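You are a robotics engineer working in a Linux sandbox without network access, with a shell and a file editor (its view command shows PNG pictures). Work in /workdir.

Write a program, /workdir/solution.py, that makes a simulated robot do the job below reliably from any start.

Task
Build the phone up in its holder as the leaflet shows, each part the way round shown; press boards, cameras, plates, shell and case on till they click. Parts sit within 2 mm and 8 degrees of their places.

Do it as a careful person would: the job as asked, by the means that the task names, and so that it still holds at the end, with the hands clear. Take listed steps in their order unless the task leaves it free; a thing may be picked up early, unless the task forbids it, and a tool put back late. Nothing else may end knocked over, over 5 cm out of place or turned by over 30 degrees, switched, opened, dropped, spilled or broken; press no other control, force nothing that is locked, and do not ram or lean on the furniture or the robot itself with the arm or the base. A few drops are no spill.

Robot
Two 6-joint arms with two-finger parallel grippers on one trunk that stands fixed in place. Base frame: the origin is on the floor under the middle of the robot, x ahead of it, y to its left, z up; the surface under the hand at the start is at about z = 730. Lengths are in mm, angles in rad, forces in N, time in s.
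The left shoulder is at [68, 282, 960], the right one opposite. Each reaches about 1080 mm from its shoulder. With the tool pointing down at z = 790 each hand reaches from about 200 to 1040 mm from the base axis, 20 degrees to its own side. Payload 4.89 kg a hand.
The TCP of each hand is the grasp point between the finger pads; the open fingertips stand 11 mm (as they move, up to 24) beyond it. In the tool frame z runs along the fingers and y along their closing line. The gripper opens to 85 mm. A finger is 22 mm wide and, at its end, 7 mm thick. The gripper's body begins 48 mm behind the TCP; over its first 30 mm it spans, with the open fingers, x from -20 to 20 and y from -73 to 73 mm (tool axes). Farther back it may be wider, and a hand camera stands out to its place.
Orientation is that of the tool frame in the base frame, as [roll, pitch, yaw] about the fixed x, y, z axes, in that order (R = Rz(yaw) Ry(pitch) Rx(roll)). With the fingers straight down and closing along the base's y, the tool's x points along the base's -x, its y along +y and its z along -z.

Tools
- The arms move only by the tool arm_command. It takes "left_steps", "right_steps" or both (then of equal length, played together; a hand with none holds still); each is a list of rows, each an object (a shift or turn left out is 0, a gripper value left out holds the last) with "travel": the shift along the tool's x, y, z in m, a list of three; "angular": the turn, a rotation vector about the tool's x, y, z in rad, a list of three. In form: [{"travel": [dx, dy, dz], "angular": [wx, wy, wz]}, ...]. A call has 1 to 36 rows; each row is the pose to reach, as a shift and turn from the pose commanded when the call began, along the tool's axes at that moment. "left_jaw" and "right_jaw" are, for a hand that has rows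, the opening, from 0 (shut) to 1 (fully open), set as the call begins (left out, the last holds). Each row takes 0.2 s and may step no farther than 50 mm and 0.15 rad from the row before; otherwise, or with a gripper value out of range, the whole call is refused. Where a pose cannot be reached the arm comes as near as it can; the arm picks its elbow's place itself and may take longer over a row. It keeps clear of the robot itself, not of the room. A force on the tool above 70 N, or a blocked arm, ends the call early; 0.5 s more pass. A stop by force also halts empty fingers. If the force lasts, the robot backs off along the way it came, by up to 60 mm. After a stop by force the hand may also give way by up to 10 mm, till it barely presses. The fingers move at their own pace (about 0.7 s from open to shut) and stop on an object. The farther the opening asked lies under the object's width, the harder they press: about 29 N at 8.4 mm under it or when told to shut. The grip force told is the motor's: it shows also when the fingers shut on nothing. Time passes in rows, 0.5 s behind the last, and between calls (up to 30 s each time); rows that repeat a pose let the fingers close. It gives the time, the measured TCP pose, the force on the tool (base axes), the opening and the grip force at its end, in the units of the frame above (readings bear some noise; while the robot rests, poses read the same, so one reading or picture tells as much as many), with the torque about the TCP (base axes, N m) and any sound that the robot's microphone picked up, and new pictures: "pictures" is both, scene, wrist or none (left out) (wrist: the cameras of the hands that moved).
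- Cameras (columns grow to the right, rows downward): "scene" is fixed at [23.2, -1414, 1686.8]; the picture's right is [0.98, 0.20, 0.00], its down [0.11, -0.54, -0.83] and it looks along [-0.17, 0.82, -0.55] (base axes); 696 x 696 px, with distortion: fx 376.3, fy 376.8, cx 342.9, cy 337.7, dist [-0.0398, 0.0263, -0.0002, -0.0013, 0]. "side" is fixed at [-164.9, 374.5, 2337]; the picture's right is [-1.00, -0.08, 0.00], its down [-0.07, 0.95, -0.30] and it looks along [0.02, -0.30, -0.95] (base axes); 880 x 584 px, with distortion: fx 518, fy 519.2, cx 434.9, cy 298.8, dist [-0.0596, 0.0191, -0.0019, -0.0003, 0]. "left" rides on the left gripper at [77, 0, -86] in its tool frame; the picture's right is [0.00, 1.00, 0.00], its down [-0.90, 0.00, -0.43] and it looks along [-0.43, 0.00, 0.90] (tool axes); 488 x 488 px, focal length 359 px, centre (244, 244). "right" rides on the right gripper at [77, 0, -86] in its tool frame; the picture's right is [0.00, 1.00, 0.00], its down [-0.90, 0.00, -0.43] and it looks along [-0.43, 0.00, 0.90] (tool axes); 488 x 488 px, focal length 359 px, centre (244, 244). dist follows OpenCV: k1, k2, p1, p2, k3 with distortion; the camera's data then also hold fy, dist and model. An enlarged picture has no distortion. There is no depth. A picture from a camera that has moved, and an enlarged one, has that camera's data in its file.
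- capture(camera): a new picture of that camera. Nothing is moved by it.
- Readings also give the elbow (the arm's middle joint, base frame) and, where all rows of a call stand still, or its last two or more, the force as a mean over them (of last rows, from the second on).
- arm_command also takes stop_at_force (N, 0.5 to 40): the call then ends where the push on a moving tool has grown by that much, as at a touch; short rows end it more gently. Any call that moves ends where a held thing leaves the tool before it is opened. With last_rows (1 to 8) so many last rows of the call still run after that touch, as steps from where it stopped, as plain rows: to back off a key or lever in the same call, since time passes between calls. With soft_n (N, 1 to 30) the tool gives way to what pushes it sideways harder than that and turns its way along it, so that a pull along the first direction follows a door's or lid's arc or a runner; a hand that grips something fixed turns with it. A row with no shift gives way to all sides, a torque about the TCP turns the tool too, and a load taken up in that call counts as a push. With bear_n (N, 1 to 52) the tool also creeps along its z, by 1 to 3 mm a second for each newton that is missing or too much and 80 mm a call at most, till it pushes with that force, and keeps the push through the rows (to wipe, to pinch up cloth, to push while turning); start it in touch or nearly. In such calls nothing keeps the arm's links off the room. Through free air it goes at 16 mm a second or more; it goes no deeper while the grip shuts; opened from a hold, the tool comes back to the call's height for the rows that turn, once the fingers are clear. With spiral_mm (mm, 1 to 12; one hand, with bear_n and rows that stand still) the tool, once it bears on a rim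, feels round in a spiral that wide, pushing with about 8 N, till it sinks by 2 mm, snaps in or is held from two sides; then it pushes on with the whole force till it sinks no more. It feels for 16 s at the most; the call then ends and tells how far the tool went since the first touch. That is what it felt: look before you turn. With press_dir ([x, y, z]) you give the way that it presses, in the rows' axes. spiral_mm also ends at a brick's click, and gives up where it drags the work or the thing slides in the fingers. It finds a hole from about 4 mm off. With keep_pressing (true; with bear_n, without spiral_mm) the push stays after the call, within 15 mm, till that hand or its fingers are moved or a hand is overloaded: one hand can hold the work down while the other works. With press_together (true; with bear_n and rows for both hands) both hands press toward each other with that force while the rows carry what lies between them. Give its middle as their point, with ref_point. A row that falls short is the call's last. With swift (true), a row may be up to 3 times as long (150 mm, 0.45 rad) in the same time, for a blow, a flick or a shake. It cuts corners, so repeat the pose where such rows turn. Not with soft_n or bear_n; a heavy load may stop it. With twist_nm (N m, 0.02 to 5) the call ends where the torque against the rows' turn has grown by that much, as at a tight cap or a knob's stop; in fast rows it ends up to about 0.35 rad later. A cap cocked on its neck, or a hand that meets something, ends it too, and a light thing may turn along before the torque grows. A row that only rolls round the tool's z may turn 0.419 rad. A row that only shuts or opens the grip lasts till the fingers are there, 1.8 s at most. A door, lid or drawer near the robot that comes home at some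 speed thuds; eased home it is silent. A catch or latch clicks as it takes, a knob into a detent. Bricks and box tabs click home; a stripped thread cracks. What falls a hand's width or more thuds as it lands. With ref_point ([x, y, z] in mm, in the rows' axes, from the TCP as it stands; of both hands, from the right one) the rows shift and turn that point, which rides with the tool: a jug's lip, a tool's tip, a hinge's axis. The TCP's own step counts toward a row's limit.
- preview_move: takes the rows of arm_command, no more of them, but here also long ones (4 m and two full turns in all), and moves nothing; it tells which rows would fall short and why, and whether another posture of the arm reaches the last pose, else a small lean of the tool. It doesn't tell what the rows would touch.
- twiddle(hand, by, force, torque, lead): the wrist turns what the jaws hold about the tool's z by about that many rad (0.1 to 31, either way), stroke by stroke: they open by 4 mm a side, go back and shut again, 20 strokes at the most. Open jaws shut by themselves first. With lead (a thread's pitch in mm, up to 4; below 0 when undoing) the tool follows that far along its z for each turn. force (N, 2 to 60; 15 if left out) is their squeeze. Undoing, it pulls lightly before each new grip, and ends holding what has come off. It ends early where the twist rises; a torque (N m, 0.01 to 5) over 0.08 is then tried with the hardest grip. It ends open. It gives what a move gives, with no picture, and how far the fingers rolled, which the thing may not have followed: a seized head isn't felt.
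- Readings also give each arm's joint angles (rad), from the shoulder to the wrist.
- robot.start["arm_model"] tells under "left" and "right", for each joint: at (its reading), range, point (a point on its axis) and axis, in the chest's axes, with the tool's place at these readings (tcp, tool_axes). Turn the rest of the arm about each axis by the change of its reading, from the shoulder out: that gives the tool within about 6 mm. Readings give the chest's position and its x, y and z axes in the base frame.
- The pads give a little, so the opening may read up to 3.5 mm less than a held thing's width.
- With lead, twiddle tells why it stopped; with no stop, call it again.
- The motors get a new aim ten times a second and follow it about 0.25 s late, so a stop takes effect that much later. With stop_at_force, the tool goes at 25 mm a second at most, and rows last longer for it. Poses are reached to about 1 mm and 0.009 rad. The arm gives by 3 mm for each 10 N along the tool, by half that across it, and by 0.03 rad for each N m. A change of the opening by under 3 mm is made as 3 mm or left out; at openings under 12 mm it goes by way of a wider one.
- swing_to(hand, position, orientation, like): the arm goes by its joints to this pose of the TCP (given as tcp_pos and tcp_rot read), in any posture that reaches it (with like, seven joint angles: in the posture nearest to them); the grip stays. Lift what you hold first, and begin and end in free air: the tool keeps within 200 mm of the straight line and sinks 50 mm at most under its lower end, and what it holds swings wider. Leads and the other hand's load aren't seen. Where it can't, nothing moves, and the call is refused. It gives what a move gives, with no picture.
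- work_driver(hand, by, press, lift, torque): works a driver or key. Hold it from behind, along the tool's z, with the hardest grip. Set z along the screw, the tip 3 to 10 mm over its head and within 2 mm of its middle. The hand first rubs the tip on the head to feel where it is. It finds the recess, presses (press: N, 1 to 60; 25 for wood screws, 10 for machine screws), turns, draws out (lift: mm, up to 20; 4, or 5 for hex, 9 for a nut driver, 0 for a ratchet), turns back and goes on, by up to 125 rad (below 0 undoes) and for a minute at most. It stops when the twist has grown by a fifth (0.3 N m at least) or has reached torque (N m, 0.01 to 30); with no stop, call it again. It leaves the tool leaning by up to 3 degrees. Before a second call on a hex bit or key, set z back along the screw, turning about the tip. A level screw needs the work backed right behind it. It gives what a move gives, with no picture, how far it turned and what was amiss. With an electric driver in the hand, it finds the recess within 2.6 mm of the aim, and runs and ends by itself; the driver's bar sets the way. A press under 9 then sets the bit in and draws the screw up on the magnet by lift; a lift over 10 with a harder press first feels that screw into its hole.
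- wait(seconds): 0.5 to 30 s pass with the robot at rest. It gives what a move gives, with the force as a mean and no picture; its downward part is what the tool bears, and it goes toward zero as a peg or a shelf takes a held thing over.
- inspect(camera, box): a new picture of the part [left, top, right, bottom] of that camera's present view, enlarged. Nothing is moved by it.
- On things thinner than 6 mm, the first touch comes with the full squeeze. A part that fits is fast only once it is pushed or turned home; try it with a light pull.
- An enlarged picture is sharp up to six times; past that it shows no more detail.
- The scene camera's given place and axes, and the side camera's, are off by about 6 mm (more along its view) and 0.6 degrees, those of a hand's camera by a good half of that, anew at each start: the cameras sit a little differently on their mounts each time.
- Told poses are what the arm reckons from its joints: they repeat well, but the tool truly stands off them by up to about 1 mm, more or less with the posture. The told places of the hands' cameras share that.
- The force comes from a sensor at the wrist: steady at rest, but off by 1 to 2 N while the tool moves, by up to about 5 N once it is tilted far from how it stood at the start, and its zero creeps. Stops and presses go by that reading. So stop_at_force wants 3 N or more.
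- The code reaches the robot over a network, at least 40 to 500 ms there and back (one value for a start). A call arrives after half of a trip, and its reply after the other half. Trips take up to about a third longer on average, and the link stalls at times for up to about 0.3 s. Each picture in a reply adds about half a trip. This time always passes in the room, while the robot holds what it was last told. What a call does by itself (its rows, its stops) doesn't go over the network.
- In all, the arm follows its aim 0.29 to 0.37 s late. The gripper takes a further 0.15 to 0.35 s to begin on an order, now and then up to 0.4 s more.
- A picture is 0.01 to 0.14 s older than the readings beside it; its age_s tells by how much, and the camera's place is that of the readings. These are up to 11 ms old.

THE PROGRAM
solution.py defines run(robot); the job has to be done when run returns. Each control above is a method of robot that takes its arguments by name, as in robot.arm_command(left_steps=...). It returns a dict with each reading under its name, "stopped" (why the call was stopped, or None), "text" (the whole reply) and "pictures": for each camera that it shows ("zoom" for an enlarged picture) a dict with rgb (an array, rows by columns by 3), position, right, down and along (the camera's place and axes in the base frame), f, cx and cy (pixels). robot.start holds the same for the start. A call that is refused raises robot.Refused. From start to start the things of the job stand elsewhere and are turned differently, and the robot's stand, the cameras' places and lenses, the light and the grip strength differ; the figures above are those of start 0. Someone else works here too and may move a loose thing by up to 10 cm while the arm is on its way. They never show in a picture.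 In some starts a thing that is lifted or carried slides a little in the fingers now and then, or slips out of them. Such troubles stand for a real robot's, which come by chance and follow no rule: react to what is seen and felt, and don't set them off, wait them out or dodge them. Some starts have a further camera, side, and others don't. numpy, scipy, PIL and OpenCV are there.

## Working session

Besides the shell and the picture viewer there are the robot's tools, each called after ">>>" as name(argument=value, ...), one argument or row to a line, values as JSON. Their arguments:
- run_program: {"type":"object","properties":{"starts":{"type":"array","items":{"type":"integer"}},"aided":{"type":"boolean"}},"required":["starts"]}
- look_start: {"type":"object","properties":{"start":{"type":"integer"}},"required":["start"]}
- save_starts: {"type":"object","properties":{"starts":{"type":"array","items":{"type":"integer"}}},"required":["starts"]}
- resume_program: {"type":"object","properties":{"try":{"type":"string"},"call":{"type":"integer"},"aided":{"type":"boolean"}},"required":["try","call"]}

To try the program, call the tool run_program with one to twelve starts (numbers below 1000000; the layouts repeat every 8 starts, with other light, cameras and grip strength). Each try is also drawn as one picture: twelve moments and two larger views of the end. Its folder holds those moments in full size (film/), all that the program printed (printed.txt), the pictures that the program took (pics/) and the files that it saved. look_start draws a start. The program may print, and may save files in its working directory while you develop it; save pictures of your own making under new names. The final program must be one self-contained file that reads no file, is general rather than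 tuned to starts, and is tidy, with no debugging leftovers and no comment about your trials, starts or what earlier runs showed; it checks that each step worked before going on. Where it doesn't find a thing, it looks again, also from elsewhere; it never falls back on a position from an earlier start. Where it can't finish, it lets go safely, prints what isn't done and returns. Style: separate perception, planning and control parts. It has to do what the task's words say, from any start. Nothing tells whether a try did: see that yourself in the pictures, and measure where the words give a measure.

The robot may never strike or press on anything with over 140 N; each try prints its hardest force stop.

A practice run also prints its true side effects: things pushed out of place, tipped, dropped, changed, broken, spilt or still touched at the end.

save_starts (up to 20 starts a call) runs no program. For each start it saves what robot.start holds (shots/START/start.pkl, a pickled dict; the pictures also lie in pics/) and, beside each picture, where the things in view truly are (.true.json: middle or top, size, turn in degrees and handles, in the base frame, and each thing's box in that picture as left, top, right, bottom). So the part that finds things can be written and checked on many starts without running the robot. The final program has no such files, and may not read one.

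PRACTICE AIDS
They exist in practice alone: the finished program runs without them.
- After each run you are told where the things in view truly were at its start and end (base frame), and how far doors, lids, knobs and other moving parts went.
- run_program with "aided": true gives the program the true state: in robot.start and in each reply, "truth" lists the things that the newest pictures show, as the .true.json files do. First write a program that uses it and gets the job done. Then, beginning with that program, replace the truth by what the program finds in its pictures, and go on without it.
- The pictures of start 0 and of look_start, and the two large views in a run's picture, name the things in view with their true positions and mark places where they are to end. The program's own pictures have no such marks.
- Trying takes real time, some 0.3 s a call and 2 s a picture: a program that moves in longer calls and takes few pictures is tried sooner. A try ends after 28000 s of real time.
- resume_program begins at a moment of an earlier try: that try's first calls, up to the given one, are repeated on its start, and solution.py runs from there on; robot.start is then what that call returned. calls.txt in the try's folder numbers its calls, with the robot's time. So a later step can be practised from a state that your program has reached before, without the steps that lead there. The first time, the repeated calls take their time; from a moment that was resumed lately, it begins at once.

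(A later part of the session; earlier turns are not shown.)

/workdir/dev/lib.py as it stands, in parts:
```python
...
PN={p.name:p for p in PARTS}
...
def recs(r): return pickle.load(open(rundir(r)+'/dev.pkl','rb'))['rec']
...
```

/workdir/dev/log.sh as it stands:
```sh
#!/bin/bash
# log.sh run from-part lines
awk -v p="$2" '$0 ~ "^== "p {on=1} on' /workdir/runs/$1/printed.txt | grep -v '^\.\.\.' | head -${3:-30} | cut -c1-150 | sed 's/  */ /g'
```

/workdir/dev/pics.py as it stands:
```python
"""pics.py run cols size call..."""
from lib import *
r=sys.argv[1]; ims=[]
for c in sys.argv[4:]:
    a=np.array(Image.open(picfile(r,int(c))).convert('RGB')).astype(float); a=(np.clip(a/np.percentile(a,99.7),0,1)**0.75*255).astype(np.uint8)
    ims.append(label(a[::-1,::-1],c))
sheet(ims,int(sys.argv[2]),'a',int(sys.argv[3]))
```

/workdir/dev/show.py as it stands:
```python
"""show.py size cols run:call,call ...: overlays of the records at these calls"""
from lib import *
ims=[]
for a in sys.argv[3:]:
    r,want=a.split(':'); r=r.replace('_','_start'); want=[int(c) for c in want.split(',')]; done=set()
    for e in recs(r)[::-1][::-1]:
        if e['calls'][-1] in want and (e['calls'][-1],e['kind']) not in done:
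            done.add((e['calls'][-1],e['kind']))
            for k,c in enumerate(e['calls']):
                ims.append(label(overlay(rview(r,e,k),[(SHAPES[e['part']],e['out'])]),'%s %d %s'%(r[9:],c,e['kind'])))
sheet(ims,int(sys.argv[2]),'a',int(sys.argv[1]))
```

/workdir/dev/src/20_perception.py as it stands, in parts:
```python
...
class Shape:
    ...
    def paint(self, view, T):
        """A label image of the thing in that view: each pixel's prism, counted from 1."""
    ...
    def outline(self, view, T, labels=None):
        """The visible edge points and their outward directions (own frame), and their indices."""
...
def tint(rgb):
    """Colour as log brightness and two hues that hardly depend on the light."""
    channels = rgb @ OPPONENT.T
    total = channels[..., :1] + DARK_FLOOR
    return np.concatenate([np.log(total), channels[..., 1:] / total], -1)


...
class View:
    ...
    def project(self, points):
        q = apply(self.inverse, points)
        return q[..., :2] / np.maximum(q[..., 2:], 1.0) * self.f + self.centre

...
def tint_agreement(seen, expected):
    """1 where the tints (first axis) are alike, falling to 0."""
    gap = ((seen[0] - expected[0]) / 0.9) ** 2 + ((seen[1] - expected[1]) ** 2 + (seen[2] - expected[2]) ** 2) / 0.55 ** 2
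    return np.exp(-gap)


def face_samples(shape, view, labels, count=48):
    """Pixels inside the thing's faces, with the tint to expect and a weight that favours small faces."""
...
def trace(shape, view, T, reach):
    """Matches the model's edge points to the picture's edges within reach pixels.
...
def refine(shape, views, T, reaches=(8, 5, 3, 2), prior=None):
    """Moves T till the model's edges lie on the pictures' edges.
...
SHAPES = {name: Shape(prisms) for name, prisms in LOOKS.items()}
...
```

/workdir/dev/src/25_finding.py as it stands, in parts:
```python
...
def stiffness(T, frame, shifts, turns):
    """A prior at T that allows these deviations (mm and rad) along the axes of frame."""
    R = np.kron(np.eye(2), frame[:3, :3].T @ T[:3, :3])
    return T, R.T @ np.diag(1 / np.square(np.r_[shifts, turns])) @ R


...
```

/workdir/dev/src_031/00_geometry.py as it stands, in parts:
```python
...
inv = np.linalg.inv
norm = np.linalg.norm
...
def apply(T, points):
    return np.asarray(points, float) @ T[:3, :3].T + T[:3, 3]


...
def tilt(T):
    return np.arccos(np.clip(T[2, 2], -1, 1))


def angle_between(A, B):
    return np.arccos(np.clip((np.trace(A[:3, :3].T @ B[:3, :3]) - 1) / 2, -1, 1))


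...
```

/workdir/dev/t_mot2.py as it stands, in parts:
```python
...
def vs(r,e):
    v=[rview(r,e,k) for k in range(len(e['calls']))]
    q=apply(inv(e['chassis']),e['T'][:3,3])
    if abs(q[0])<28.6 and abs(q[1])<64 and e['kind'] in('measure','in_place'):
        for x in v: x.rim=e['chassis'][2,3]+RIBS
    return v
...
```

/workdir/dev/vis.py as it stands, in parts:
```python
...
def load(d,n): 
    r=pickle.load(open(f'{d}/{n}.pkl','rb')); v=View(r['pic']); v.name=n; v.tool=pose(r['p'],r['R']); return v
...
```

View /workdir/pics/a.png

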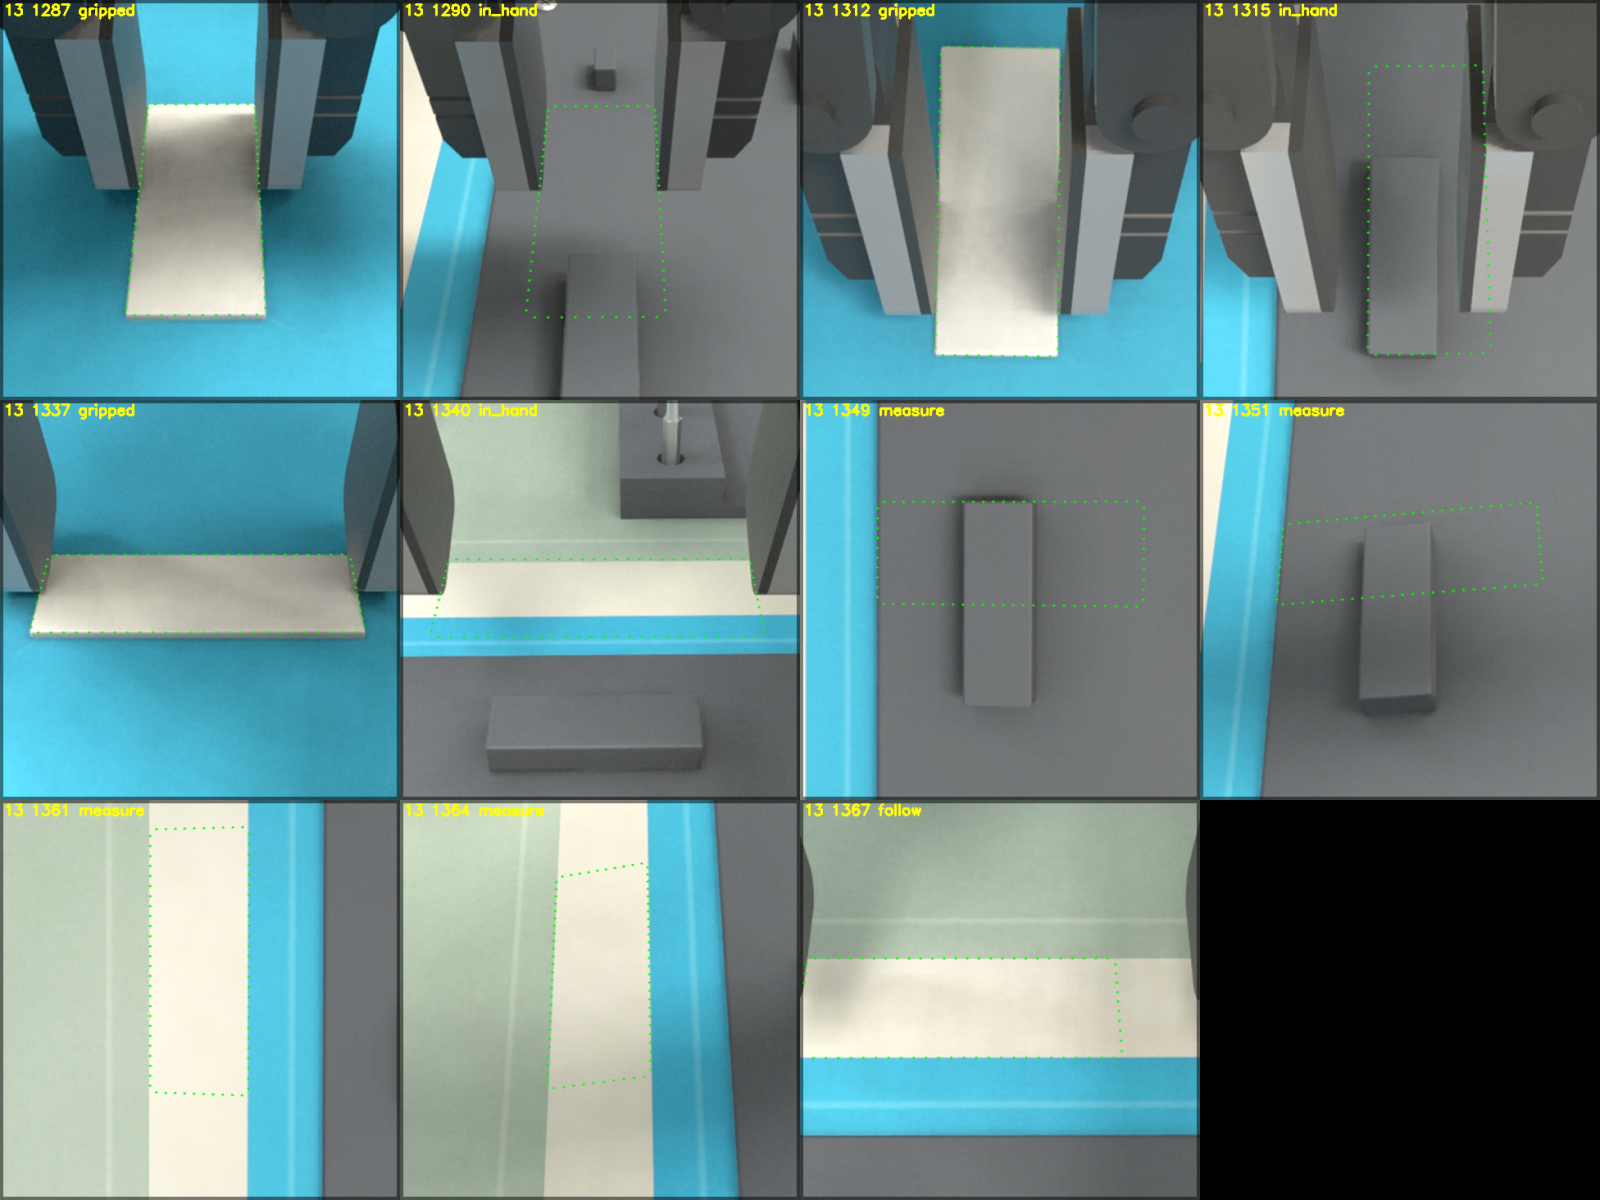

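```bash
cd /workdir && bash dev/log.sh 034_start15 'main' 30 | grep -v "T: tcp" | sed '/== large/,$d'; bash dev/log.sh 034_start10 'large' 34 | grep -v "T: tcp"
```

```text
== main board (call 47, cpu 7)
 #53 measure 0.89/0.89/0.81 [-51.4 195.3 -9.6] [ 0. -0. 1.9]
 plan 3.1 w 26.2 bite 2.9 slack 2.5 at [ 0. 0. -1.9] pick 2/0 -> [-7. 39. 5.] -0/0
 #56 follow 0.79/0.58 [ 0.17 -0.08 0.04] [ 0.1 -0.5 0. ] open 31.3
 #61 gripped 0.63/0.48 [ 0.32 -0.05 0.05] [-0.9 -0.6 0. ] open 26.1
 DROP at [-17. 73. 30.]
Trying again: the left arm was injected drop.
 #73 measure 0.38/0.00/0.11 [-20.4 69.7 3.2] [-127.2 127.3 -0. ]
 #81 measure 0.00/0.00/0.00 [-24.8 102.9 -18.7] [0. 0. 1.2]
 #91 measure 0.15/0.15/0.48 [-25. 105.7 -12.6] [ 0. 0. -28.2]
 #99 measure 0.00/0.00/0.00 [-24.6 103.2 -18.5] [-180. -2.2 0. ]
 #110 left hand out of reach, approached as far as the arm can: row 1 (row 1: joint 3 at its end (1 is at the shoulder); short by 5.0 mm and 0.0 rad)
 #123 measure 0.00/0.00/0.00 [-31.6 353.7 -21.7] [-127.3 -127.3 0. ]
GAVE UP the main board is not to be found
== large camera (call 122, cpu 25)
 #130 measure 0.74/0.61/0.87 [-140.2 194.9 -8.9] [0. 0. 0.1]
 plan 1.4 w 13.5 bite 3.6 slack 2.5 at [4.7 0. 2.3] pick 0/0 -> [19. 54. 3.] -0/0
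 #133 follow 0.74/0.88 [0.25 0.07 0.13] [ 0.1 -0.1 -0. ] open 18.4
 #138 gripped 0.64/0.83 [0.29 0.03 0.28] [ 0.6 -0.1 -0.5] open 13.6
 DROP at [20. 54. 29.]
Trying again: the left arm was injected drop.
 #150 measure 0.55/0.00/0.49 seat [ 1.28 -0.6 4.4 ] [180. 0. 0.]
 #158 measure 0.19/0.02/0.89 [ 27.4 140.2 -10.3] [ 142.6 -0.2 -109. ]
 #164 measure 0.00/0.00/0.00 [ 79.8 122.2 -16.1] [-180. -0.2 -0. ]
 #170 measure 0.00/0.00/0.00 [ 79.7 169.5 -17.6] [ 1.2 90. -1.2]
 #178 measure 0.38/0.04/0.89 [ 82.6 121.9 -11.3] [158.9 -1.3 -83.2]
 #186 measure 0.64/0.00/0.67 seat [ 0.52 -14.36 5.66] [-180. -0.1 0. ]
 plan 2.8 w 13.5 bite 2.2 slack 1.2 at [4. 0. 2.2] pick -0/0 -> [-139. 195. -3.] -0/0
 #189 follow 0.50/0.77 [-1.14 -0.17 -0.04] [-0.4 1.2 -0.1] open 16.3
Trying again: the fingers did not close on the large camera.
 #202 measure 0.73/0.00/0.65 seat [ 0.82 -13.55 4.8 ] [-179.3 -0.6 2. ]
 no plan
 nudge (array([0. , 0. , 3.5]), 90, array([27.7, 11.5, 0. ]))
 #207 dragged [8.5 3.52 0. ] F [1.2 0.5 2. ]
 #215 measure 0.73/0.00/0.65 seat [ 0.56 -13.81 4.57] [-180. -0. -0.]
 #221 measure 0.75/0.00/0.68 seat [ 0.61 -13.83 4.5 ] [-180. 0.1 0. ]
 no plan
 nudge None
Trying again: there is no way to get at the large camera.
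 #227 measure 0.72/0.00/0.69 seat [ 0.67 -13.79 4.46] [180. -0.1 -0. ]
 no plan
 nudge None
Trying again: there is no way to get at the large camera.
 #233 measure 0.62/0.00/0.67 seat [ 0.07 -13.94 5.7 ] [-180. -0. 0.]
```

```bash
cd /workdir && python3 dev/show.py 330 5 034_15:81,91,99 034_10:150,186,202 && cp pics/a.png pics/b.png; python3 dev/pics.py 034_start10 3 500 140 152 180; sed -n '139,153p' runs/034_start10/calls.txt | grep -n insp | tr '\n' ' '
```

```text
8:146 233.6 s inspect 10:148 235.8 s inspect 12:150 239.0 s inspect 14:152 245.3 s inspect Traceback (most recent call last):
  File "/workdir/dev/pics.py", line 5, in <module>
    a=np.array(Image.open(picfile(r,int(c))).convert('RGB')).astype(float); a=(np.clip(a/np.percentile(a,99.7),0,1)**0.75*255).astype(np.uint8)
                          ~~~~~~~^^^^^^^^^^
  File "/workdir/dev/lib.py", line 38, in picfile
    return files[calls.index(n)-(len(calls)-len(files))]
                 ~~~~~~~~~~~^^^
ValueError: 140 is not in list
```

View /workdir/pics/b.png

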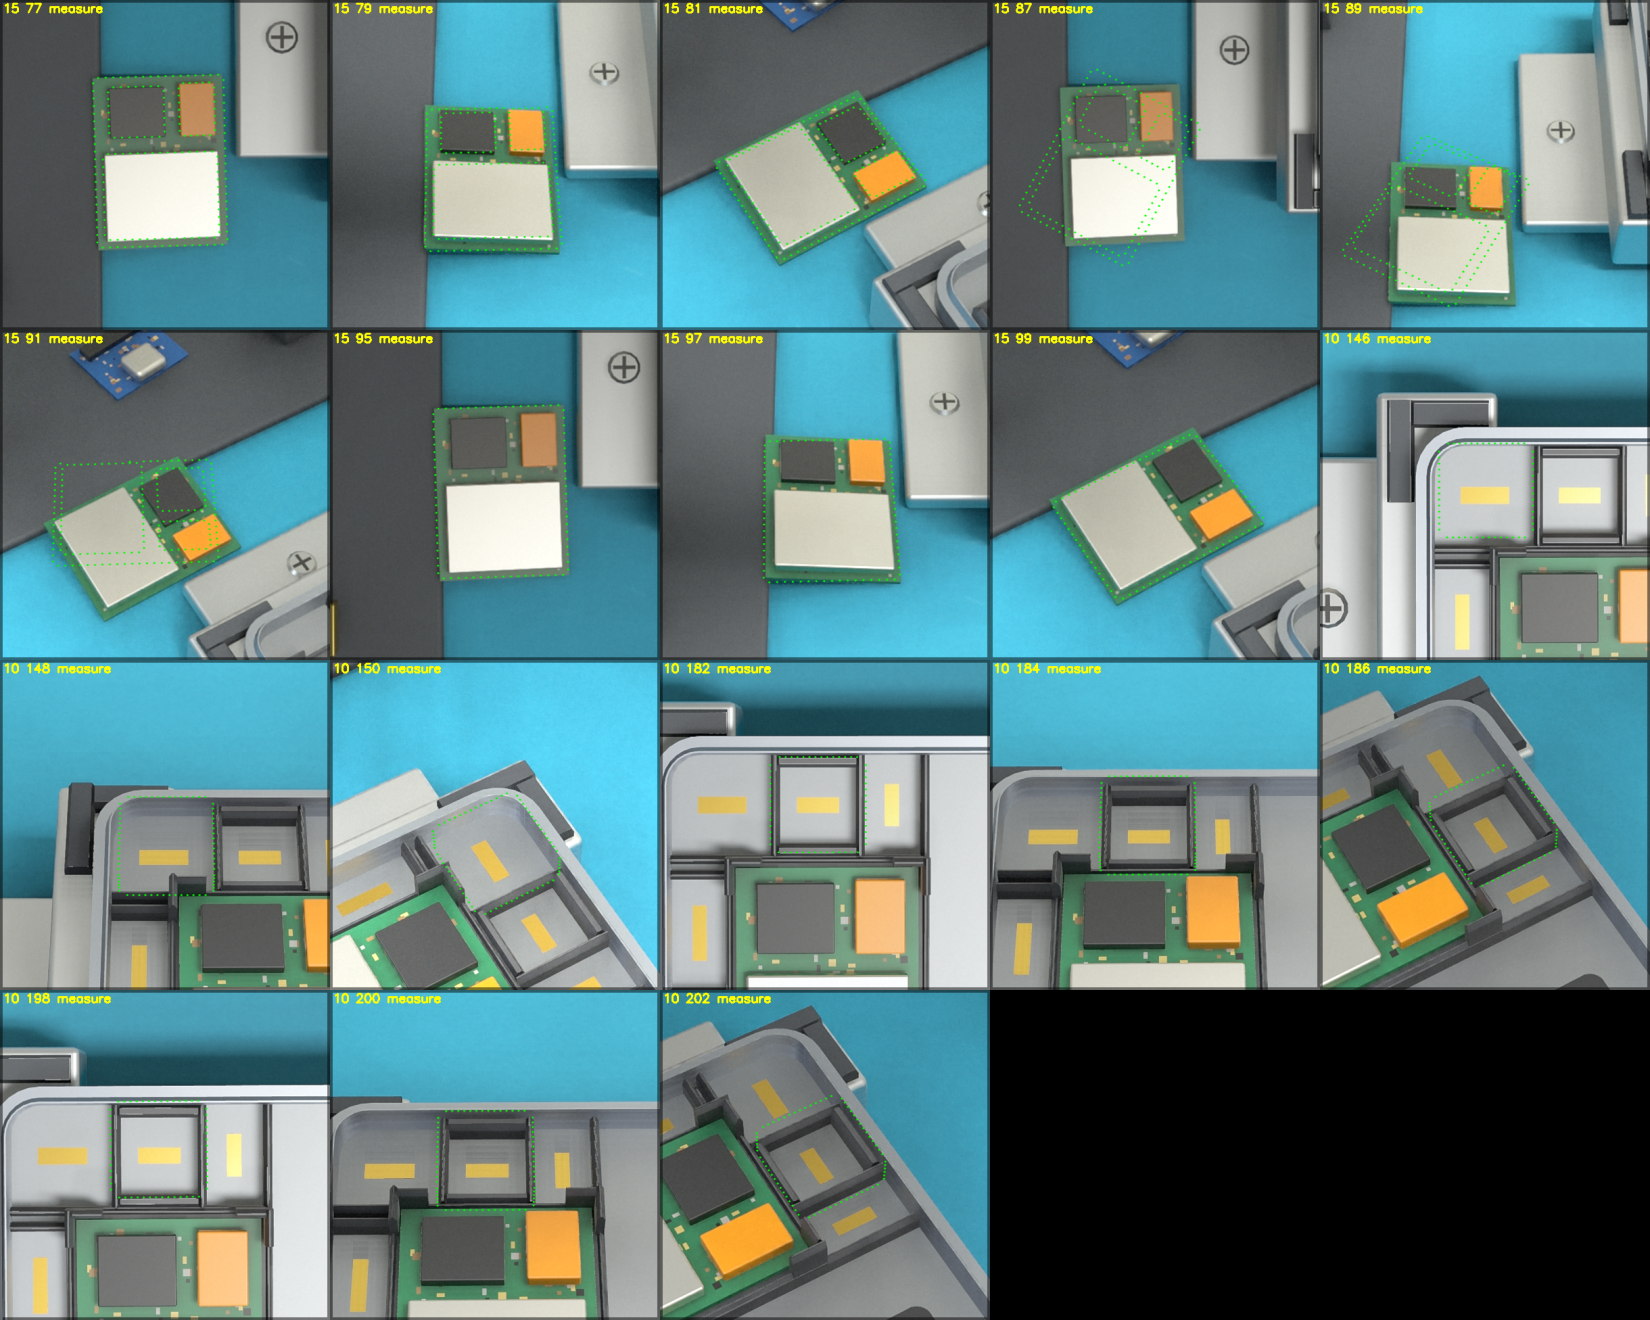

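```bash
cd /workdir/dev && cat > t_ph.py <<'E'
"""features of all recorded measure results"""
from lib import *
from t_mot2 import vs
def feats(shape, views, T):
    E, G, U, W = [], [], [], []
    for view in views:
        Tv = refine(shape, [view], T, (3, 2), stiffness(T, np.eye(4), (.4, .4, .1), (1e-3,) * 3)).pose
        labels = shape.paint(view, Tv); points, found, _, weight = trace(shape, view, Tv, 2)
        E.append(weight * np.exp(-(norm(found - view.project(apply(Tv, points)), axis=1) / 1.5) ** 2))
        G.append(np.abs(shape.outline(view, Tv, labels)[1]).argmax(1))
        pixels, expected = face_samples(shape, view, labels, 120); u, v = pixels.astype(int).T; seen = view.tint[v, u]
        for kind in np.unique(expected[:, 0]):
            s = seen[expected[:, 0] == kind]; d = s - np.median(s, 0); U.append(tint_agreement(2.2 * d.T, np.zeros((3, 1))))
    E, G, U = (np.concatenate(x) for x in (E, G, U))
    level = [k for k in range(3) if abs(T[2, k]) < 0.7 and (G == k).sum() >= 6]
    return min([E[G == k].mean() for k in level] or [0]), U.mean()
out = []
for d in sorted(sum((glob.glob('/workdir/runs/%s' % g) for g in sys.argv[2:]), [])):
    r = os.path.basename(d); seen = []
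    for e in recs(r):
        if e['kind'] == 'measure' and e['score'][0] + e['score'][1] / 2 > 0.8:
            if sum(p == e['part'] and norm(T[:3, 3] - e['out'][:3, 3]) < 3 and angle_between(T, e['out']) < .2 for p, T in seen) > 0: continue
            seen.append((e['part'], e['out']))
            out.append((r, e['calls'][-1], e['part'], np.degrees(tilt(e['out'])), *e['score'], *feats(SHAPES[e['part']], vs(r, e), e['out']), (inv(e['chassis']) @ e['out'])[:3, 3]))
pickle.dump(out, open(sys.argv[1], 'wb'))
E
(python3 t_ph.py ph1.pkl '034_start*' '031_start4[0-3]' & python3 t_ph.py ph2.pkl '028_start*' '031_start4[4-7]' '032*' '033*'; wait) 2>&1 | tail -3; cat > t_ph2.py <<'E'
from lib import *
R = pickle.load(open('ph1.pkl', 'rb')) + pickle.load(open('ph2.pkl', 'rb'))
print(len(R))
for n in PN:
    a = np.array([r[4:8] for r in R if r[2] == n and r[0][:3] == '031']); print(n.ljust(16), len(a), 'min', a.min(0), 'med', np.median(a, 0))
sus = [r for r in R if r[6] < 0.45 or r[7] < 0.72]
for r in sus: print(r[0].replace('start', ''), r[1], r[2][:8], 't%.0f' % r[3], np.array(r[4:8]), r[8].round())
E
python3 t_ph2.py
```

```text
    return files[calls.index(n)-(len(calls)-len(files))]
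                 ~~~~~~~~~~~^^^
ValueError: 193 is not in listTraceback (most recent call last):
  File "/workdir/dev/t_ph2.py", line 2, in <module>
    R = pickle.load(open('ph1.pkl', 'rb')) + pickle.load(open('ph2.pkl', 'rb'))
                                                         ~~~~^^^^^^^^^^^^^^^^^
FileNotFoundError: [Errno 2] No such file or directory: 'ph2.pkl'
```

```bash
cd /workdir/dev && python3 t_ph.py ph2.pkl '028_start*' '031_start4[4-7]' '032*' 2>&1 | tail -3; python3 t_ph2.py
```

```text
684
main board       11 min [0.79 0.61 0.75 0.84] med [0.88 0.79 0.85 0.87]
large camera     8 min [0.67 0.82 0.64 0.67] med [0.7  0.84 0.68 0.71]
small camera     8 min [0.85 0.65 0.79 0.6 ] med [0.88 0.75 0.82 0.64]
vibration motor  8 min [0.71 0.8  0.61 0.86] med [0.74 0.85 0.72 0.89]
earpiece         11 min [0.88 0.71 0.87 0.73] med [0.96 0.81 0.96 0.74]
charging board   12 min [0.76 0.65 0.71 0.68] med [0.79 0.76 0.76 0.75]
loudspeaker      9 min [0.84 0.83 0.47 0.9 ] med [0.89 0.94 0.86 0.92]
battery          7 min [0.8  0.68 0.59 0.84] med [0.85 0.88 0.78 0.86]
board shield     15 min [0.81 0.82 0.76 0.92] med [0.9  0.92 0.88 0.95]
antenna plate    8 min [0.92 0.86 0.89 0.89] med [0.93 0.88 0.91 0.92]
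rear shell       10 min [0.86 0.53 0.82 0.75] med [0.92 0.85 0.9  0.8 ]
SIM carrier      12 min [0.7  0.61 0.64 0.91] med [0.76 0.87 0.71 0.95]
bumper case      7 min [0.9  0.69 0.88 0.67] med [0.91 0.81 0.9  0.76]
031_40 88 large ca t0 [0.69 0.83 0.64 0.71] [-140.  195.   -9.]
031_40 122 small ca t0 [0.9  0.75 0.85 0.63] [-50. 140.  -9.]
031_40 227 charging t23 [0.79 0.65 0.74 0.71] [ 26. 155. -13.]
031_41 110 large ca t0 [0.69 0.84 0.66 0.67] [-140.  195.   -9.]
031_41 144 small ca t0 [0.87 0.69 0.8  0.6 ] [-50. 140. -10.]
031_41 247 charging t23 [0.77 0.66 0.75 0.68] [ 41. 154. -13.]
031_42 144 small ca t0 [0.89 0.75 0.85 0.62] [-50. 140. -10.]
031_43 88 large ca t0 [0.68 0.83 0.71 0.7 ] [-140.  195.  -10.]
031_43 122 small ca t0 [0.85 0.76 0.79 0.67] [-50. 140. -10.]
034_10 178 large ca t125 [0.38 0.89 0.4  0.97] [ 83. 122. -11.]
034_10 186 large ca t180 [0.64 0.67 0.55 0.54] [19. 40.  9.]
034_10 324 small ca t0 [0.87 0.71 0.82 0.63] [-50. 140. -10.]
034_10 344 small ca t0 [0.89 0.69 0.88 0.65] [18. 40.  5.]
034_10 1095 antenna  t179 [0.57 0.7  0.01 0.76] [-124.   -0.  -19.]
034_10 1649 SIM carr t0 [0.61 0.45 0.18 0.75] [-95. -29. -19.]
034_10 1717 bumper c t0 [0.92 0.67 0.91 0.67] [ -45. -200.   -9.]
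034_13 170 small ca t0 [0.83 0.78 0.79 0.68] [-50. 140. -10.]
034_13 198 small ca t91 [0.83 0.45 0.77 0.34] [ -3. 116. -11.]
034_13 222 small ca t0 [0.87 0.79 0.83 0.66] [-49. 140. -10.]
034_13 244 small ca t0 [0.83 0.76 0.82 0.68] [19. 40.  4.]
034_13 311 earpiece t20 [0.93 0.81 0.93 0.72] [ 27. 251. -14.]
034_13 705 board sh t155 [0.54 0.74 0.   0.95] [-73. 302. -11.]
034_13 715 board sh t155 [0.55 0.74 0.   0.95] [-47. 302. -11.]
034_13 720 board sh t155 [0.56 0.76 0.   0.94] [-37. 302. -12.]
034_13 725 board sh t156 [0.38 0.89 0.   0.84] [  3. 307. -15.]
034_13 874 board sh t180 [0.37 0.94 0.   0.95] [-222.  169.  -21.]
034_13 880 board sh t180 [0.34 0.96 0.   0.96] [-222.  177.  -21.]
034_13 896 board sh t180 [0.41 0.98 0.   0.97] [-223.  196.  -20.]
034_13 901 board sh t180 [0.35 0.97 0.   0.98] [-223.  204.  -20.]
034_13 907 board sh t180 [0.38 0.95 0.   0.96] [-222.  221.  -21.]
034_13 911 board sh t155 [0.41 0.94 0.   0.99] [-221.  228.  -15.]
034_13 928 board sh t162 [0.32 0.96 0.06 0.93] [-226.  259.  -14.]
034_13 934 board sh t180 [0.41 0.97 0.   0.97] [-223.  158.  -20.]
034_13 938 board sh t180 [0.41 0.96 0.   0.97] [-223.  161.  -19.]
034_13 944 board sh t180 [0.41 0.96 0.   0.98] [-223.  127.  -20.]
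034_13 948 board sh t180 [0.41 0.95 0.   0.97] [-223.  136.  -20.]
034_13 954 board sh t180 [0.41 0.96 0.   0.97] [-223.   97.  -20.]
034_13 960 board sh t180 [0.41 0.96 0.   0.97] [-223.  105.  -19.]
034_13 966 board sh t166 [0.42 0.93 0.   0.85] [-84. 306. -12.]
034_13 970 board sh t157 [0.42 0.93 0.   0.85] [-77. 307. -15.]
034_13 1359 antenna  t172 [0.71 0.93 0.01 0.98] [-130.  303.  -15.]
034_13 1364 antenna  t172 [0.71 0.91 0.   0.97] [-123.  303.  -15.]
034_13 1392 antenna  t169 [0.6  0.83 0.01 0.95] [-135.  304.  -18.]
034_13 1415 antenna  t168 [0.6  0.84 0.   0.95] [-173.  304.  -18.]
034_13 1438 antenna  t146 [0.58 0.88 0.   0.93] [-182.  304.  -16.]
034_13 1459 antenna  t139 [0.59 0.84 0.   0.91] [-138.  302.  -14.]
034_13 1481 antenna  t169 [0.55 0.84 0.01 0.95] [-179.  304.  -18.]
034_13 1514 antenna  t139 [0.58 0.89 0.   0.92] [-109.  302.  -14.]
034_13 1526 antenna  t146 [0.61 0.86 0.   0.92] [-117.  304.  -17.]
034_13 1540 antenna  t168 [0.6  0.81 0.   0.95] [-114.  305.  -18.]
034_13 1554 antenna  t146 [0.65 0.87 0.   0.93] [-84. 304. -16.]
034_13 1587 antenna  t145 [0.65 0.82 0.   0.93] [-128.  304.  -16.]
034_13 1613 antenna  t151 [0.43 0.86 0.   0.92] [-97. 304. -17.]
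034_13 1619 antenna  t146 [0.62 0.85 0.   0.92] [-124.  304.  -16.]
034_13 1720 antenna  t168 [0.6  0.78 0.   0.95] [ -5. 304. -18.]
034_13 1728 antenna  t177 [0.48 0.79 0.   0.98] [-13. 305. -20.]
034_13 1743 antenna  t180 [0.36 0.92 0.   0.99] [-219.  256.  -20.]
034_13 1750 antenna  t180 [0.36 0.97 0.   0.99] [-219.   96.  -19.]
034_13 1763 antenna  t180 [0.36 0.97 0.   0.99] [-219.   76.  -19.]
034_13 1769 antenna  t180 [0.36 0.97 0.   0.99] [-219.   68.  -19.]
034_13 1779 antenna  t146 [0.61 0.81 0.01 0.91] [  9. 303. -16.]
034_13 1786 antenna  t148 [0.56 0.82 0.01 0.89] [  2. 305. -17.]
034_13 1812 antenna  t177 [0.48 0.84 0.   0.97] [-85. 304. -19.]
034_13 1819 antenna  t169 [0.6  0.79 0.   0.96] [-57. 304. -18.]
034_13 1839 antenna  t169 [0.6  0.81 0.01 0.96] [-28. 304. -18.]
034_13 1885 antenna  t146 [0.62 0.86 0.   0.92] [-48. 304. -16.]
034_13 1913 antenna  t180 [0.51 0.77 0.01 0.89] [ 97. 300.  -8.]
034_13 1941 antenna  t169 [0.6  0.77 0.   0.96] [  1. 305. -18.]
034_13 1971 antenna  t169 [0.59 0.77 0.01 0.96] [-19. 304. -18.]
034_15 170 large ca t0 [0.7  0.81 0.67 0.71] [-140.  195.  -10.]
034_15 206 small ca t0 [0.88 0.76 0.83 0.67] [-50. 140. -10.]
034_15 234 small ca t88 [0.75 0.53 0.78 0.58] [-32.  78. -15.]
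034_15 260 small ca t0 [0.81 0.68 0.8  0.6 ] [-90.  88. -20.]
034_15 282 small ca t0 [0.81 0.76 0.78 0.68] [19. 40.  5.]
034_15 392 earpiece t90 [0.84 0.75 0.8  0.64] [-143.  140.   -7.]
034_15 570 earpiece t92 [0.77 0.66 0.68 0.6 ] [-0. 54.  8.]
034_15 586 earpiece t44 [0.57 0.68 0.35 0.64] [-0. 56.  7.]
034_15 598 earpiece t46 [0.55 0.65 0.36 0.63] [ 0. 56.  6.]
034_15 695 earpiece t90 [0.84 0.78 0.79 0.62] [-142.  194.   -6.]
034_15 1848 antenna  t180 [0.68 0.78 0.02 0.87] [-123.    0.  -20.]
034_15 1960 antenna  t166 [0.71 0.88 0.   0.94] [-133.  304.  -18.]
034_15 1966 antenna  t172 [0.71 0.88 0.01 0.97] [-122.  303.  -16.]
034_15 1980 antenna  t149 [0.64 0.77 0.   0.91] [-121.  303.  -16.]
034_15 2002 antenna  t148 [0.65 0.73 0.01 0.92] [-96. 303. -16.]
034_15 2039 antenna  t148 [0.66 0.8  0.01 0.92] [-141.  303.  -16.]
034_15 2046 antenna  t149 [0.64 0.82 0.01 0.93] [-134.  304.  -17.]
034_15 2064 antenna  t148 [0.65 0.76 0.01 0.91] [-128.  303.  -16.]
034_15 2091 antenna  t155 [0.54 0.77 0.01 0.92] [-117.  304.  -18.]
034_15 2104 antenna  t143 [0.59 0.77 0.01 0.92] [-104.  302.  -15.]
034_15 2117 antenna  t148 [0.65 0.78 0.   0.92] [-110.  303.  -16.]
034_15 2141 antenna  t140 [0.48 0.78 0.01 0.9 ] [-107.  301.  -11.]
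034_15 2155 antenna  t148 [0.65 0.76 0.   0.9 ] [-146.  303.  -16.]
034_15 2173 antenna  t141 [0.47 0.77 0.01 0.9 ] [-136.  301.  -12.]
034_15 2199 antenna  t154 [0.58 0.77 0.   0.91] [-138.  304.  -18.]
034_15 2292 antenna  t152 [0.6  0.75 0.01 0.91] [-179.  304.  -17.]
034_15 2869 SIM carr t180 [0.4  0.82 0.32 0.98] [-153. -163.   -6.]
034_15 3109 bumper c t6 [0.61 0.66 0.08 0.69] [ -23. -115.    7.]
034_8 175 small ca t0 [0.9  0.78 0.83 0.66] [-50. 140. -10.]
034_8 197 small ca t0 [0.83 0.76 0.81 0.65] [19. 40.  4.]
034_8 913 antenna  t179 [0.62 0.75 0.01 0.8 ] [-124.    1.  -19.]
034_8 1377 SIM carr t180 [0.71 0.58 0.3  0.82] [-134.    8.  -17.]
028_1 143 small ca t0 [0.91 0.7  0.86 0.65] [-50. 140. -10.]
028_1 245 charging t23 [0.76 0.72 0.76 0.7 ] [ 41. 154. -13.]
028_1 335 charging t25 [0.7  0.63 0.69 0.67] [-14. -49.   7.]
028_1 933 antenna  t159 [0.71 0.86 0.01 0.95] [ 44. 305. -21.]
028_1 937 antenna  t165 [0.71 0.85 0.01 0.94] [ 53. 305. -20.]
028_1 941 antenna  t167 [0.71 0.88 0.   0.95] [-106.  304.  -19.]
028_1 945 antenna  t159 [0.71 0.88 0.   0.95] [-102.  306.  -22.]
028_1 949 antenna  t159 [0.71 0.89 0.01 0.95] [-70. 305. -21.]
028_1 953 antenna  t166 [0.71 0.9  0.   0.95] [-61. 305. -20.]
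028_1 959 antenna  t159 [0.72 0.83 0.   0.95] [ 87. 305. -21.]
028_1 963 antenna  t157 [0.72 0.88 0.01 0.94] [ 92. 306. -22.]
028_1 967 antenna  t159 [0.71 0.86 0.   0.96] [ -2. 305. -21.]
028_1 975 antenna  t161 [0.71 0.88 0.   0.96] [-18. 305. -21.]
028_1 979 antenna  t157 [0.71 0.88 0.   0.95] [-14. 306. -22.]
028_1 991 antenna  t158 [0.71 0.9  0.   0.94] [-113.  305.  -21.]
028_1 995 antenna  t158 [0.72 0.91 0.   0.95] [-107.  306.  -23.]
028_1 999 antenna  t158 [0.71 0.87 0.   0.93] [-139.  305.  -21.]
028_1 1003 antenna  t160 [0.71 0.91 0.01 0.94] [-134.  306.  -22.]
028_1 1007 antenna  t170 [0.71 0.9  0.01 0.95] [-90. 304. -17.]
028_1 1011 antenna  t170 [0.75 0.9  0.01 0.96] [-78. 304. -17.]
028_1 1021 antenna  t157 [0.71 0.87 0.01 0.94] [-76. 306. -22.]
028_1 1027 antenna  t167 [0.71 0.87 0.01 0.95] [ 13. 304. -18.]
028_1 1031 antenna  t151 [0.7  0.87 0.   0.97] [  6. 305. -21.]
028_1 1035 antenna  t168 [0.71 0.88 0.01 0.94] [-27. 304. -19.]
028_1 1039 antenna  t158 [0.71 0.87 0.   0.96] [-24. 306. -22.]
028_1 1047 antenna  t158 [0.71 0.89 0.   0.95] [-53. 306. -23.]
028_1 1053 antenna  t159 [0.71 0.88 0.01 0.94] [-89. 305. -21.]
028_1 1071 antenna  t157 [0.68 0.88 0.01 0.94] [-176.  306.  -22.]
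028_1 1075 antenna  t158 [0.71 0.9  0.01 0.96] [-168.  306.  -23.]
028_1 1087 antenna  t169 [0.71 0.89 0.01 0.95] [-131.  304.  -18.]
028_1 1091 antenna  t158 [0.72 0.88 0.   0.94] [-127.  306.  -22.]
028_1 1101 antenna  t180 [0.71 0.71 0.02 0.93] [ 14. 327. -27.]
028_1 1106 antenna  t180 [0.71 0.72 0.01 0.95] [ 18. 327. -26.]
028_1 1111 antenna  t159 [0.71 0.84 0.01 0.95] [ 76. 305. -21.]
028_1 1119 antenna  t159 [0.72 0.87 0.01 0.96] [ 99. 305. -20.]
028_1 1123 antenna  t158 [0.72 0.87 0.   0.95] [104. 306. -22.]
028_1 1139 antenna  t154 [0.71 0.84 0.01 0.96] [ 36. 306. -23.]
028_1 1147 antenna  t167 [0.71 0.9  0.01 0.96] [-120.  305.  -20.]
028_1 1379 bumper c t0 [0.91 0.59 0.89 0.65] [ -45. -200.  -10.]
028_14 133 large ca t0 [0.7  0.86 0.68 0.7 ] [-140.  196.  -10.]
028_14 167 small ca t0 [0.89 0.76 0.86 0.64] [-50. 140. -10.]
028_14 243 vibratio t90 [0.97 0.79 0.   0.85] [21. 29. -4.]
028_14 247 vibratio t5 [0.64 0.64 0.4  0.67] [20. 30. -2.]
028_14 348 earpiece t90 [0.84 0.78 0.85 0.61] [-142.  195.   -7.]
028_14 586 board sh t180 [0.61 0.66 0.35 0.93] [-121.    0.  -20.]
028_14 914 antenna  t180 [0.7  0.85 0.02 0.87] [-109.   -1.  -21.]
028_2 155 large ca t0 [0.7  0.87 0.69 0.71] [-140.  195.  -10.]
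028_2 189 small ca t0 [0.85 0.78 0.8  0.67] [-50. 140. -10.]
028_2 934 SIM carr t180 [0.77 0.83 0.41 0.89] [-103.   -0.  -16.]
028_2 1055 SIM carr t90 [0.72 0.39 0.72 0.67] [-133.   -4.  -12.]
028_3 139 small ca t0 [0.9  0.73 0.85 0.64] [-50. 140. -10.]
028_3 199 vibratio t29 [0.45 0.74 0.16 0.6 ] [-140.  131.  -12.]
028_3 207 vibratio t108 [0.65 0.41 0.11 0.78] [-178.  119.  -13.]
028_3 211 vibratio t90 [0.33 0.99 0.   0.99] [-216.  145.  -23.]
028_3 215 vibratio t90 [0.33 0.98 0.   0.99] [-216.  155.  -22.]
028_3 221 vibratio t98 [0.59 0.47 0.3  0.83] [-175.  122.   -8.]
028_3 883 antenna  t180 [0.67 0.87 0.   0.95] [-109.  300.   -8.]
028_3 887 antenna  t180 [0.67 0.82 0.   0.96] [-91. 300.  -8.]
028_3 891 antenna  t180 [0.67 0.9  0.   0.97] [-84. 300.  -7.]
028_3 895 antenna  t158 [0.71 0.88 0.   0.97] [-39. 306. -21.]
028_3 899 antenna  t168 [0.71 0.89 0.   0.97] [-31. 305. -19.]
028_3 905 antenna  t172 [0.71 0.89 0.   0.97] [-21. 304. -16.]
028_3 909 antenna  t172 [0.71 0.86 0.   0.96] [-12. 304. -16.]
028_3 919 antenna  t156 [0.71 0.85 0.   0.97] [ -8. 306. -22.]
028_3 925 antenna  t180 [0.68 0.86 0.   0.96] [-97. 300.  -8.]
028_3 929 antenna  t157 [0.71 0.91 0.   0.95] [-77. 306. -21.]
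028_3 933 antenna  t156 [0.71 0.89 0.   0.96] [-72. 306. -23.]
028_3 937 antenna  t180 [0.67 0.84 0.   0.95] [-47. 300.  -7.]
028_3 943 antenna  t158 [0.71 0.87 0.   0.96] [-86. 306. -21.]
028_3 951 antenna  t172 [0.71 0.84 0.   0.94] [ 98. 303. -16.]
028_3 955 antenna  t180 [0.67 0.81 0.   0.93] [103. 300.  -7.]
028_3 967 antenna  t159 [0.72 0.84 0.01 0.97] [112. 305. -21.]
028_3 971 antenna  t154 [0.71 0.84 0.   0.98] [115. 306. -23.]
028_3 977 antenna  t180 [0.67 0.77 0.   0.96] [  2. 300.  -7.]
028_3 981 antenna  t163 [0.71 0.82 0.   0.97] [  0. 305. -20.]
028_3 985 antenna  t170 [0.71 0.8  0.   0.96] [ 28. 304. -17.]
028_3 989 antenna  t180 [0.67 0.79 0.   0.95] [ 29. 300.  -8.]
028_3 993 antenna  t180 [0.67 0.79 0.   0.93] [ 91. 300.  -7.]
028_3 997 antenna  t180 [0.68 0.82 0.   0.93] [ 97. 300.  -7.]
028_3 1001 antenna  t180 [0.68 0.85 0.   0.94] [100. 300.  -7.]
028_3 1017 antenna  t180 [0.65 0.83 0.   0.95] [109. 300.  -7.]
028_3 1031 antenna  t180 [0.66 0.81 0.   0.96] [  7. 300.  -8.]
028_3 1035 antenna  t180 [0.67 0.82 0.   0.96] [ -3. 300.  -7.]
028_3 1047 antenna  t158 [0.72 0.84 0.   0.97] [ 96. 305. -21.]
028_3 1059 antenna  t171 [0.71 0.85 0.   0.95] [111. 303. -16.]
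028_3 1069 antenna  t169 [0.71 0.83 0.   0.97] [  3. 304. -17.]
028_3 1073 antenna  t180 [0.72 0.76 0.   0.95] [ -8. 300.  -8.]
028_3 1083 antenna  t156 [0.71 0.84 0.   0.97] [ 29. 306. -22.]
028_3 1121 antenna  t165 [0.71 0.83 0.   0.96] [ 23. 305. -19.]
028_3 1125 antenna  t180 [0.69 0.74 0.   0.95] [ 11. 300.  -8.]
028_3 1139 antenna  t170 [0.71 0.78 0.   0.96] [ 13. 304. -17.]
028_3 1143 antenna  t158 [0.71 0.83 0.01 0.97] [ 20. 306. -22.]
028_3 1287 SIM carr t0 [0.5  0.66 0.45 0.7 ] [-104.   -0.  -20.]
028_3 1321 SIM carr t171 [0.58 0.55 0.31 0.93] [ 12.  80. -14.]
028_3 1395 SIM carr t171 [0.52 0.59 0.41 0.92] [ 12.  80. -14.]
028_3 1483 SIM carr t11 [0.52 0.71 0.52 0.71] [-104.   -0.  -17.]
028_3 1515 SIM carr t180 [0.4  0.84 0.33 0.99] [  57. -147.  -34.]
028_3 1519 SIM carr t180 [0.4  0.82 0.32 0.99] [  57. -147.  -31.]
028_3 1525 SIM carr t180 [0.38 0.86 0.28 0.98] [-153. -236.   -6.]
028_3 1565 SIM carr t177 [0.56 0.59 0.16 0.95] [-242.  -11.  -22.]
028_3 1569 SIM carr t149 [0.56 0.54 0.21 0.95] [-241.  -14.  -31.]
028_3 1579 SIM carr t180 [0.39 0.82 0.32 0.99] [-48. 198. -15.]
028_3 1665 SIM carr t164 [0.45 0.83 0.44 0.96] [-43. 195. -31.]
028_3 1697 SIM carr t149 [0.4  0.8  0.24 0.88] [  75. -278.  -30.]
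028_3 1713 SIM carr t180 [0.4  0.84 0.31 0.98] [  61. -150.  -44.]
028_3 1759 SIM carr t168 [0.44 0.72 0.44 0.93] [-44. 196. -28.]
028_3 1871 SIM carr t161 [0.43 0.77 0.42 0.94] [-43. 195. -32.]
028_3 1901 SIM carr t160 [0.46 0.73 0.45 0.98] [  59. -146.  -39.]
028_3 1965 SIM carr t153 [0.39 0.82 0.3  0.98] [  58. -184.  -41.]
028_3 2043 SIM carr t180 [0.4  0.81 0.29 0.97] [-43. 195. -30.]
028_3 2291 SIM carr t167 [0.43 0.8  0.42 0.98] [-48. 198. -13.]
028_3 2535 SIM carr t95 [0.64 0.75 0.   0.75] [  55. -139.  -40.]
028_3 2623 SIM carr t150 [0.46 0.74 0.44 0.98] [  61. -146.  -45.]
028_4 156 large ca t89 [0.6  0.7  0.21 0.5 ] [-21.  70.  -7.]
028_4 162 large ca t0 [0.69 0.8  0.63 0.72] [-29. 105. -20.]
028_4 218 small ca t0 [0.86 0.79 0.85 0.67] [ 37. 141. -10.]
028_4 304 vibratio t108 [0.53 0.55 0.29 0.7 ] [-173.  120.  -10.]
028_4 308 vibratio t90 [0.33 0.97 0.   0.99] [-216.   85.  -23.]
028_4 314 vibratio t90 [0.33 0.96 0.   0.99] [-216.   94.  -23.]
028_4 332 vibratio t108 [0.66 0.48 0.12 0.81] [-178.  118.  -11.]
028_4 336 vibratio t90 [0.33 0.98 0.   0.99] [-216.  252.  -23.]
028_4 340 vibratio t90 [0.33 0.99 0.01 0.99] [-216.  243.  -23.]
028_4 346 vibratio t90 [0.33 0.95 0.   0.99] [-215.  -76.  -23.]
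028_4 350 vibratio t90 [0.33 0.97 0.   0.99] [-215.  -84.  -23.]
028_4 364 vibratio t90 [0.33 0.96 0.   0.99] [-215.  -49.  -22.]
028_4 368 vibratio t90 [0.33 0.98 0.01 0.99] [-215.  -45.  -23.]
028_4 384 vibratio t90 [0.33 0.99 0.01 0.99] [-216.  210.  -23.]
028_4 388 vibratio t90 [0.33 0.98 0.   0.99] [-216.  218.  -23.]
028_4 392 vibratio t71 [0.44 0.98 0.01 0.99] [-163.  291.  -10.]
028_4 396 vibratio t109 [0.49 0.98 0.   0.99] [-156.  295.   -5.]
028_4 400 vibratio t109 [0.4  0.98 0.   0.99] [-179.  292.    4.]
028_4 404 vibratio t108 [0.43 0.99 0.   1.  ] [-186.  286.   26.]
028_4 443 vibratio t92 [0.98 0.93 0.35 0.96] [18. 32.  9.]
028_4 622 earpiece t0 [0.94 0.8  0.93 0.72] [ 14. 258. -17.]
028_7 129 large ca t105 [0.76 0.41 0.96 0.63] [24. 57. -7.]
028_7 133 large ca t106 [0.95 0.49 0.95 0.57] [27. 59. -5.]
028_7 139 large ca t91 [0.83 0.53 0.75 0.63] [-20. 128. -10.]
028_7 200 small ca t0 [0.87 0.64 0.8  0.67] [-51. 141. -10.]
028_7 839 antenna  t174 [0.6  0.79 0.25 0.94] [-107.   -1.  -21.]
028_7 1156 SIM carr t34 [0.47 0.76 0.42 0.69] [  52. -256.  -12.]
031_44 88 large ca t0 [0.72 0.87 0.7  0.71] [-141.  195.  -10.]
031_44 122 small ca t2 [0.86 0.8  0.81 0.69] [ 37. 140. -10.]
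031_45 110 large ca t0 [0.71 0.82 0.7  0.68] [-141.  195.  -10.]
031_45 144 small ca t0 [0.89 0.65 0.79 0.61] [-51. 140. -10.]
031_45 584 bumper c t0 [0.91 0.7  0.91 0.67] [ -45. -200.   -9.]
031_46 122 small ca t0 [0.88 0.77 0.85 0.68] [-50. 140. -10.]
031_47 122 small ca t0 [0.86 0.78 0.82 0.65] [-50. 140. -10.]
```

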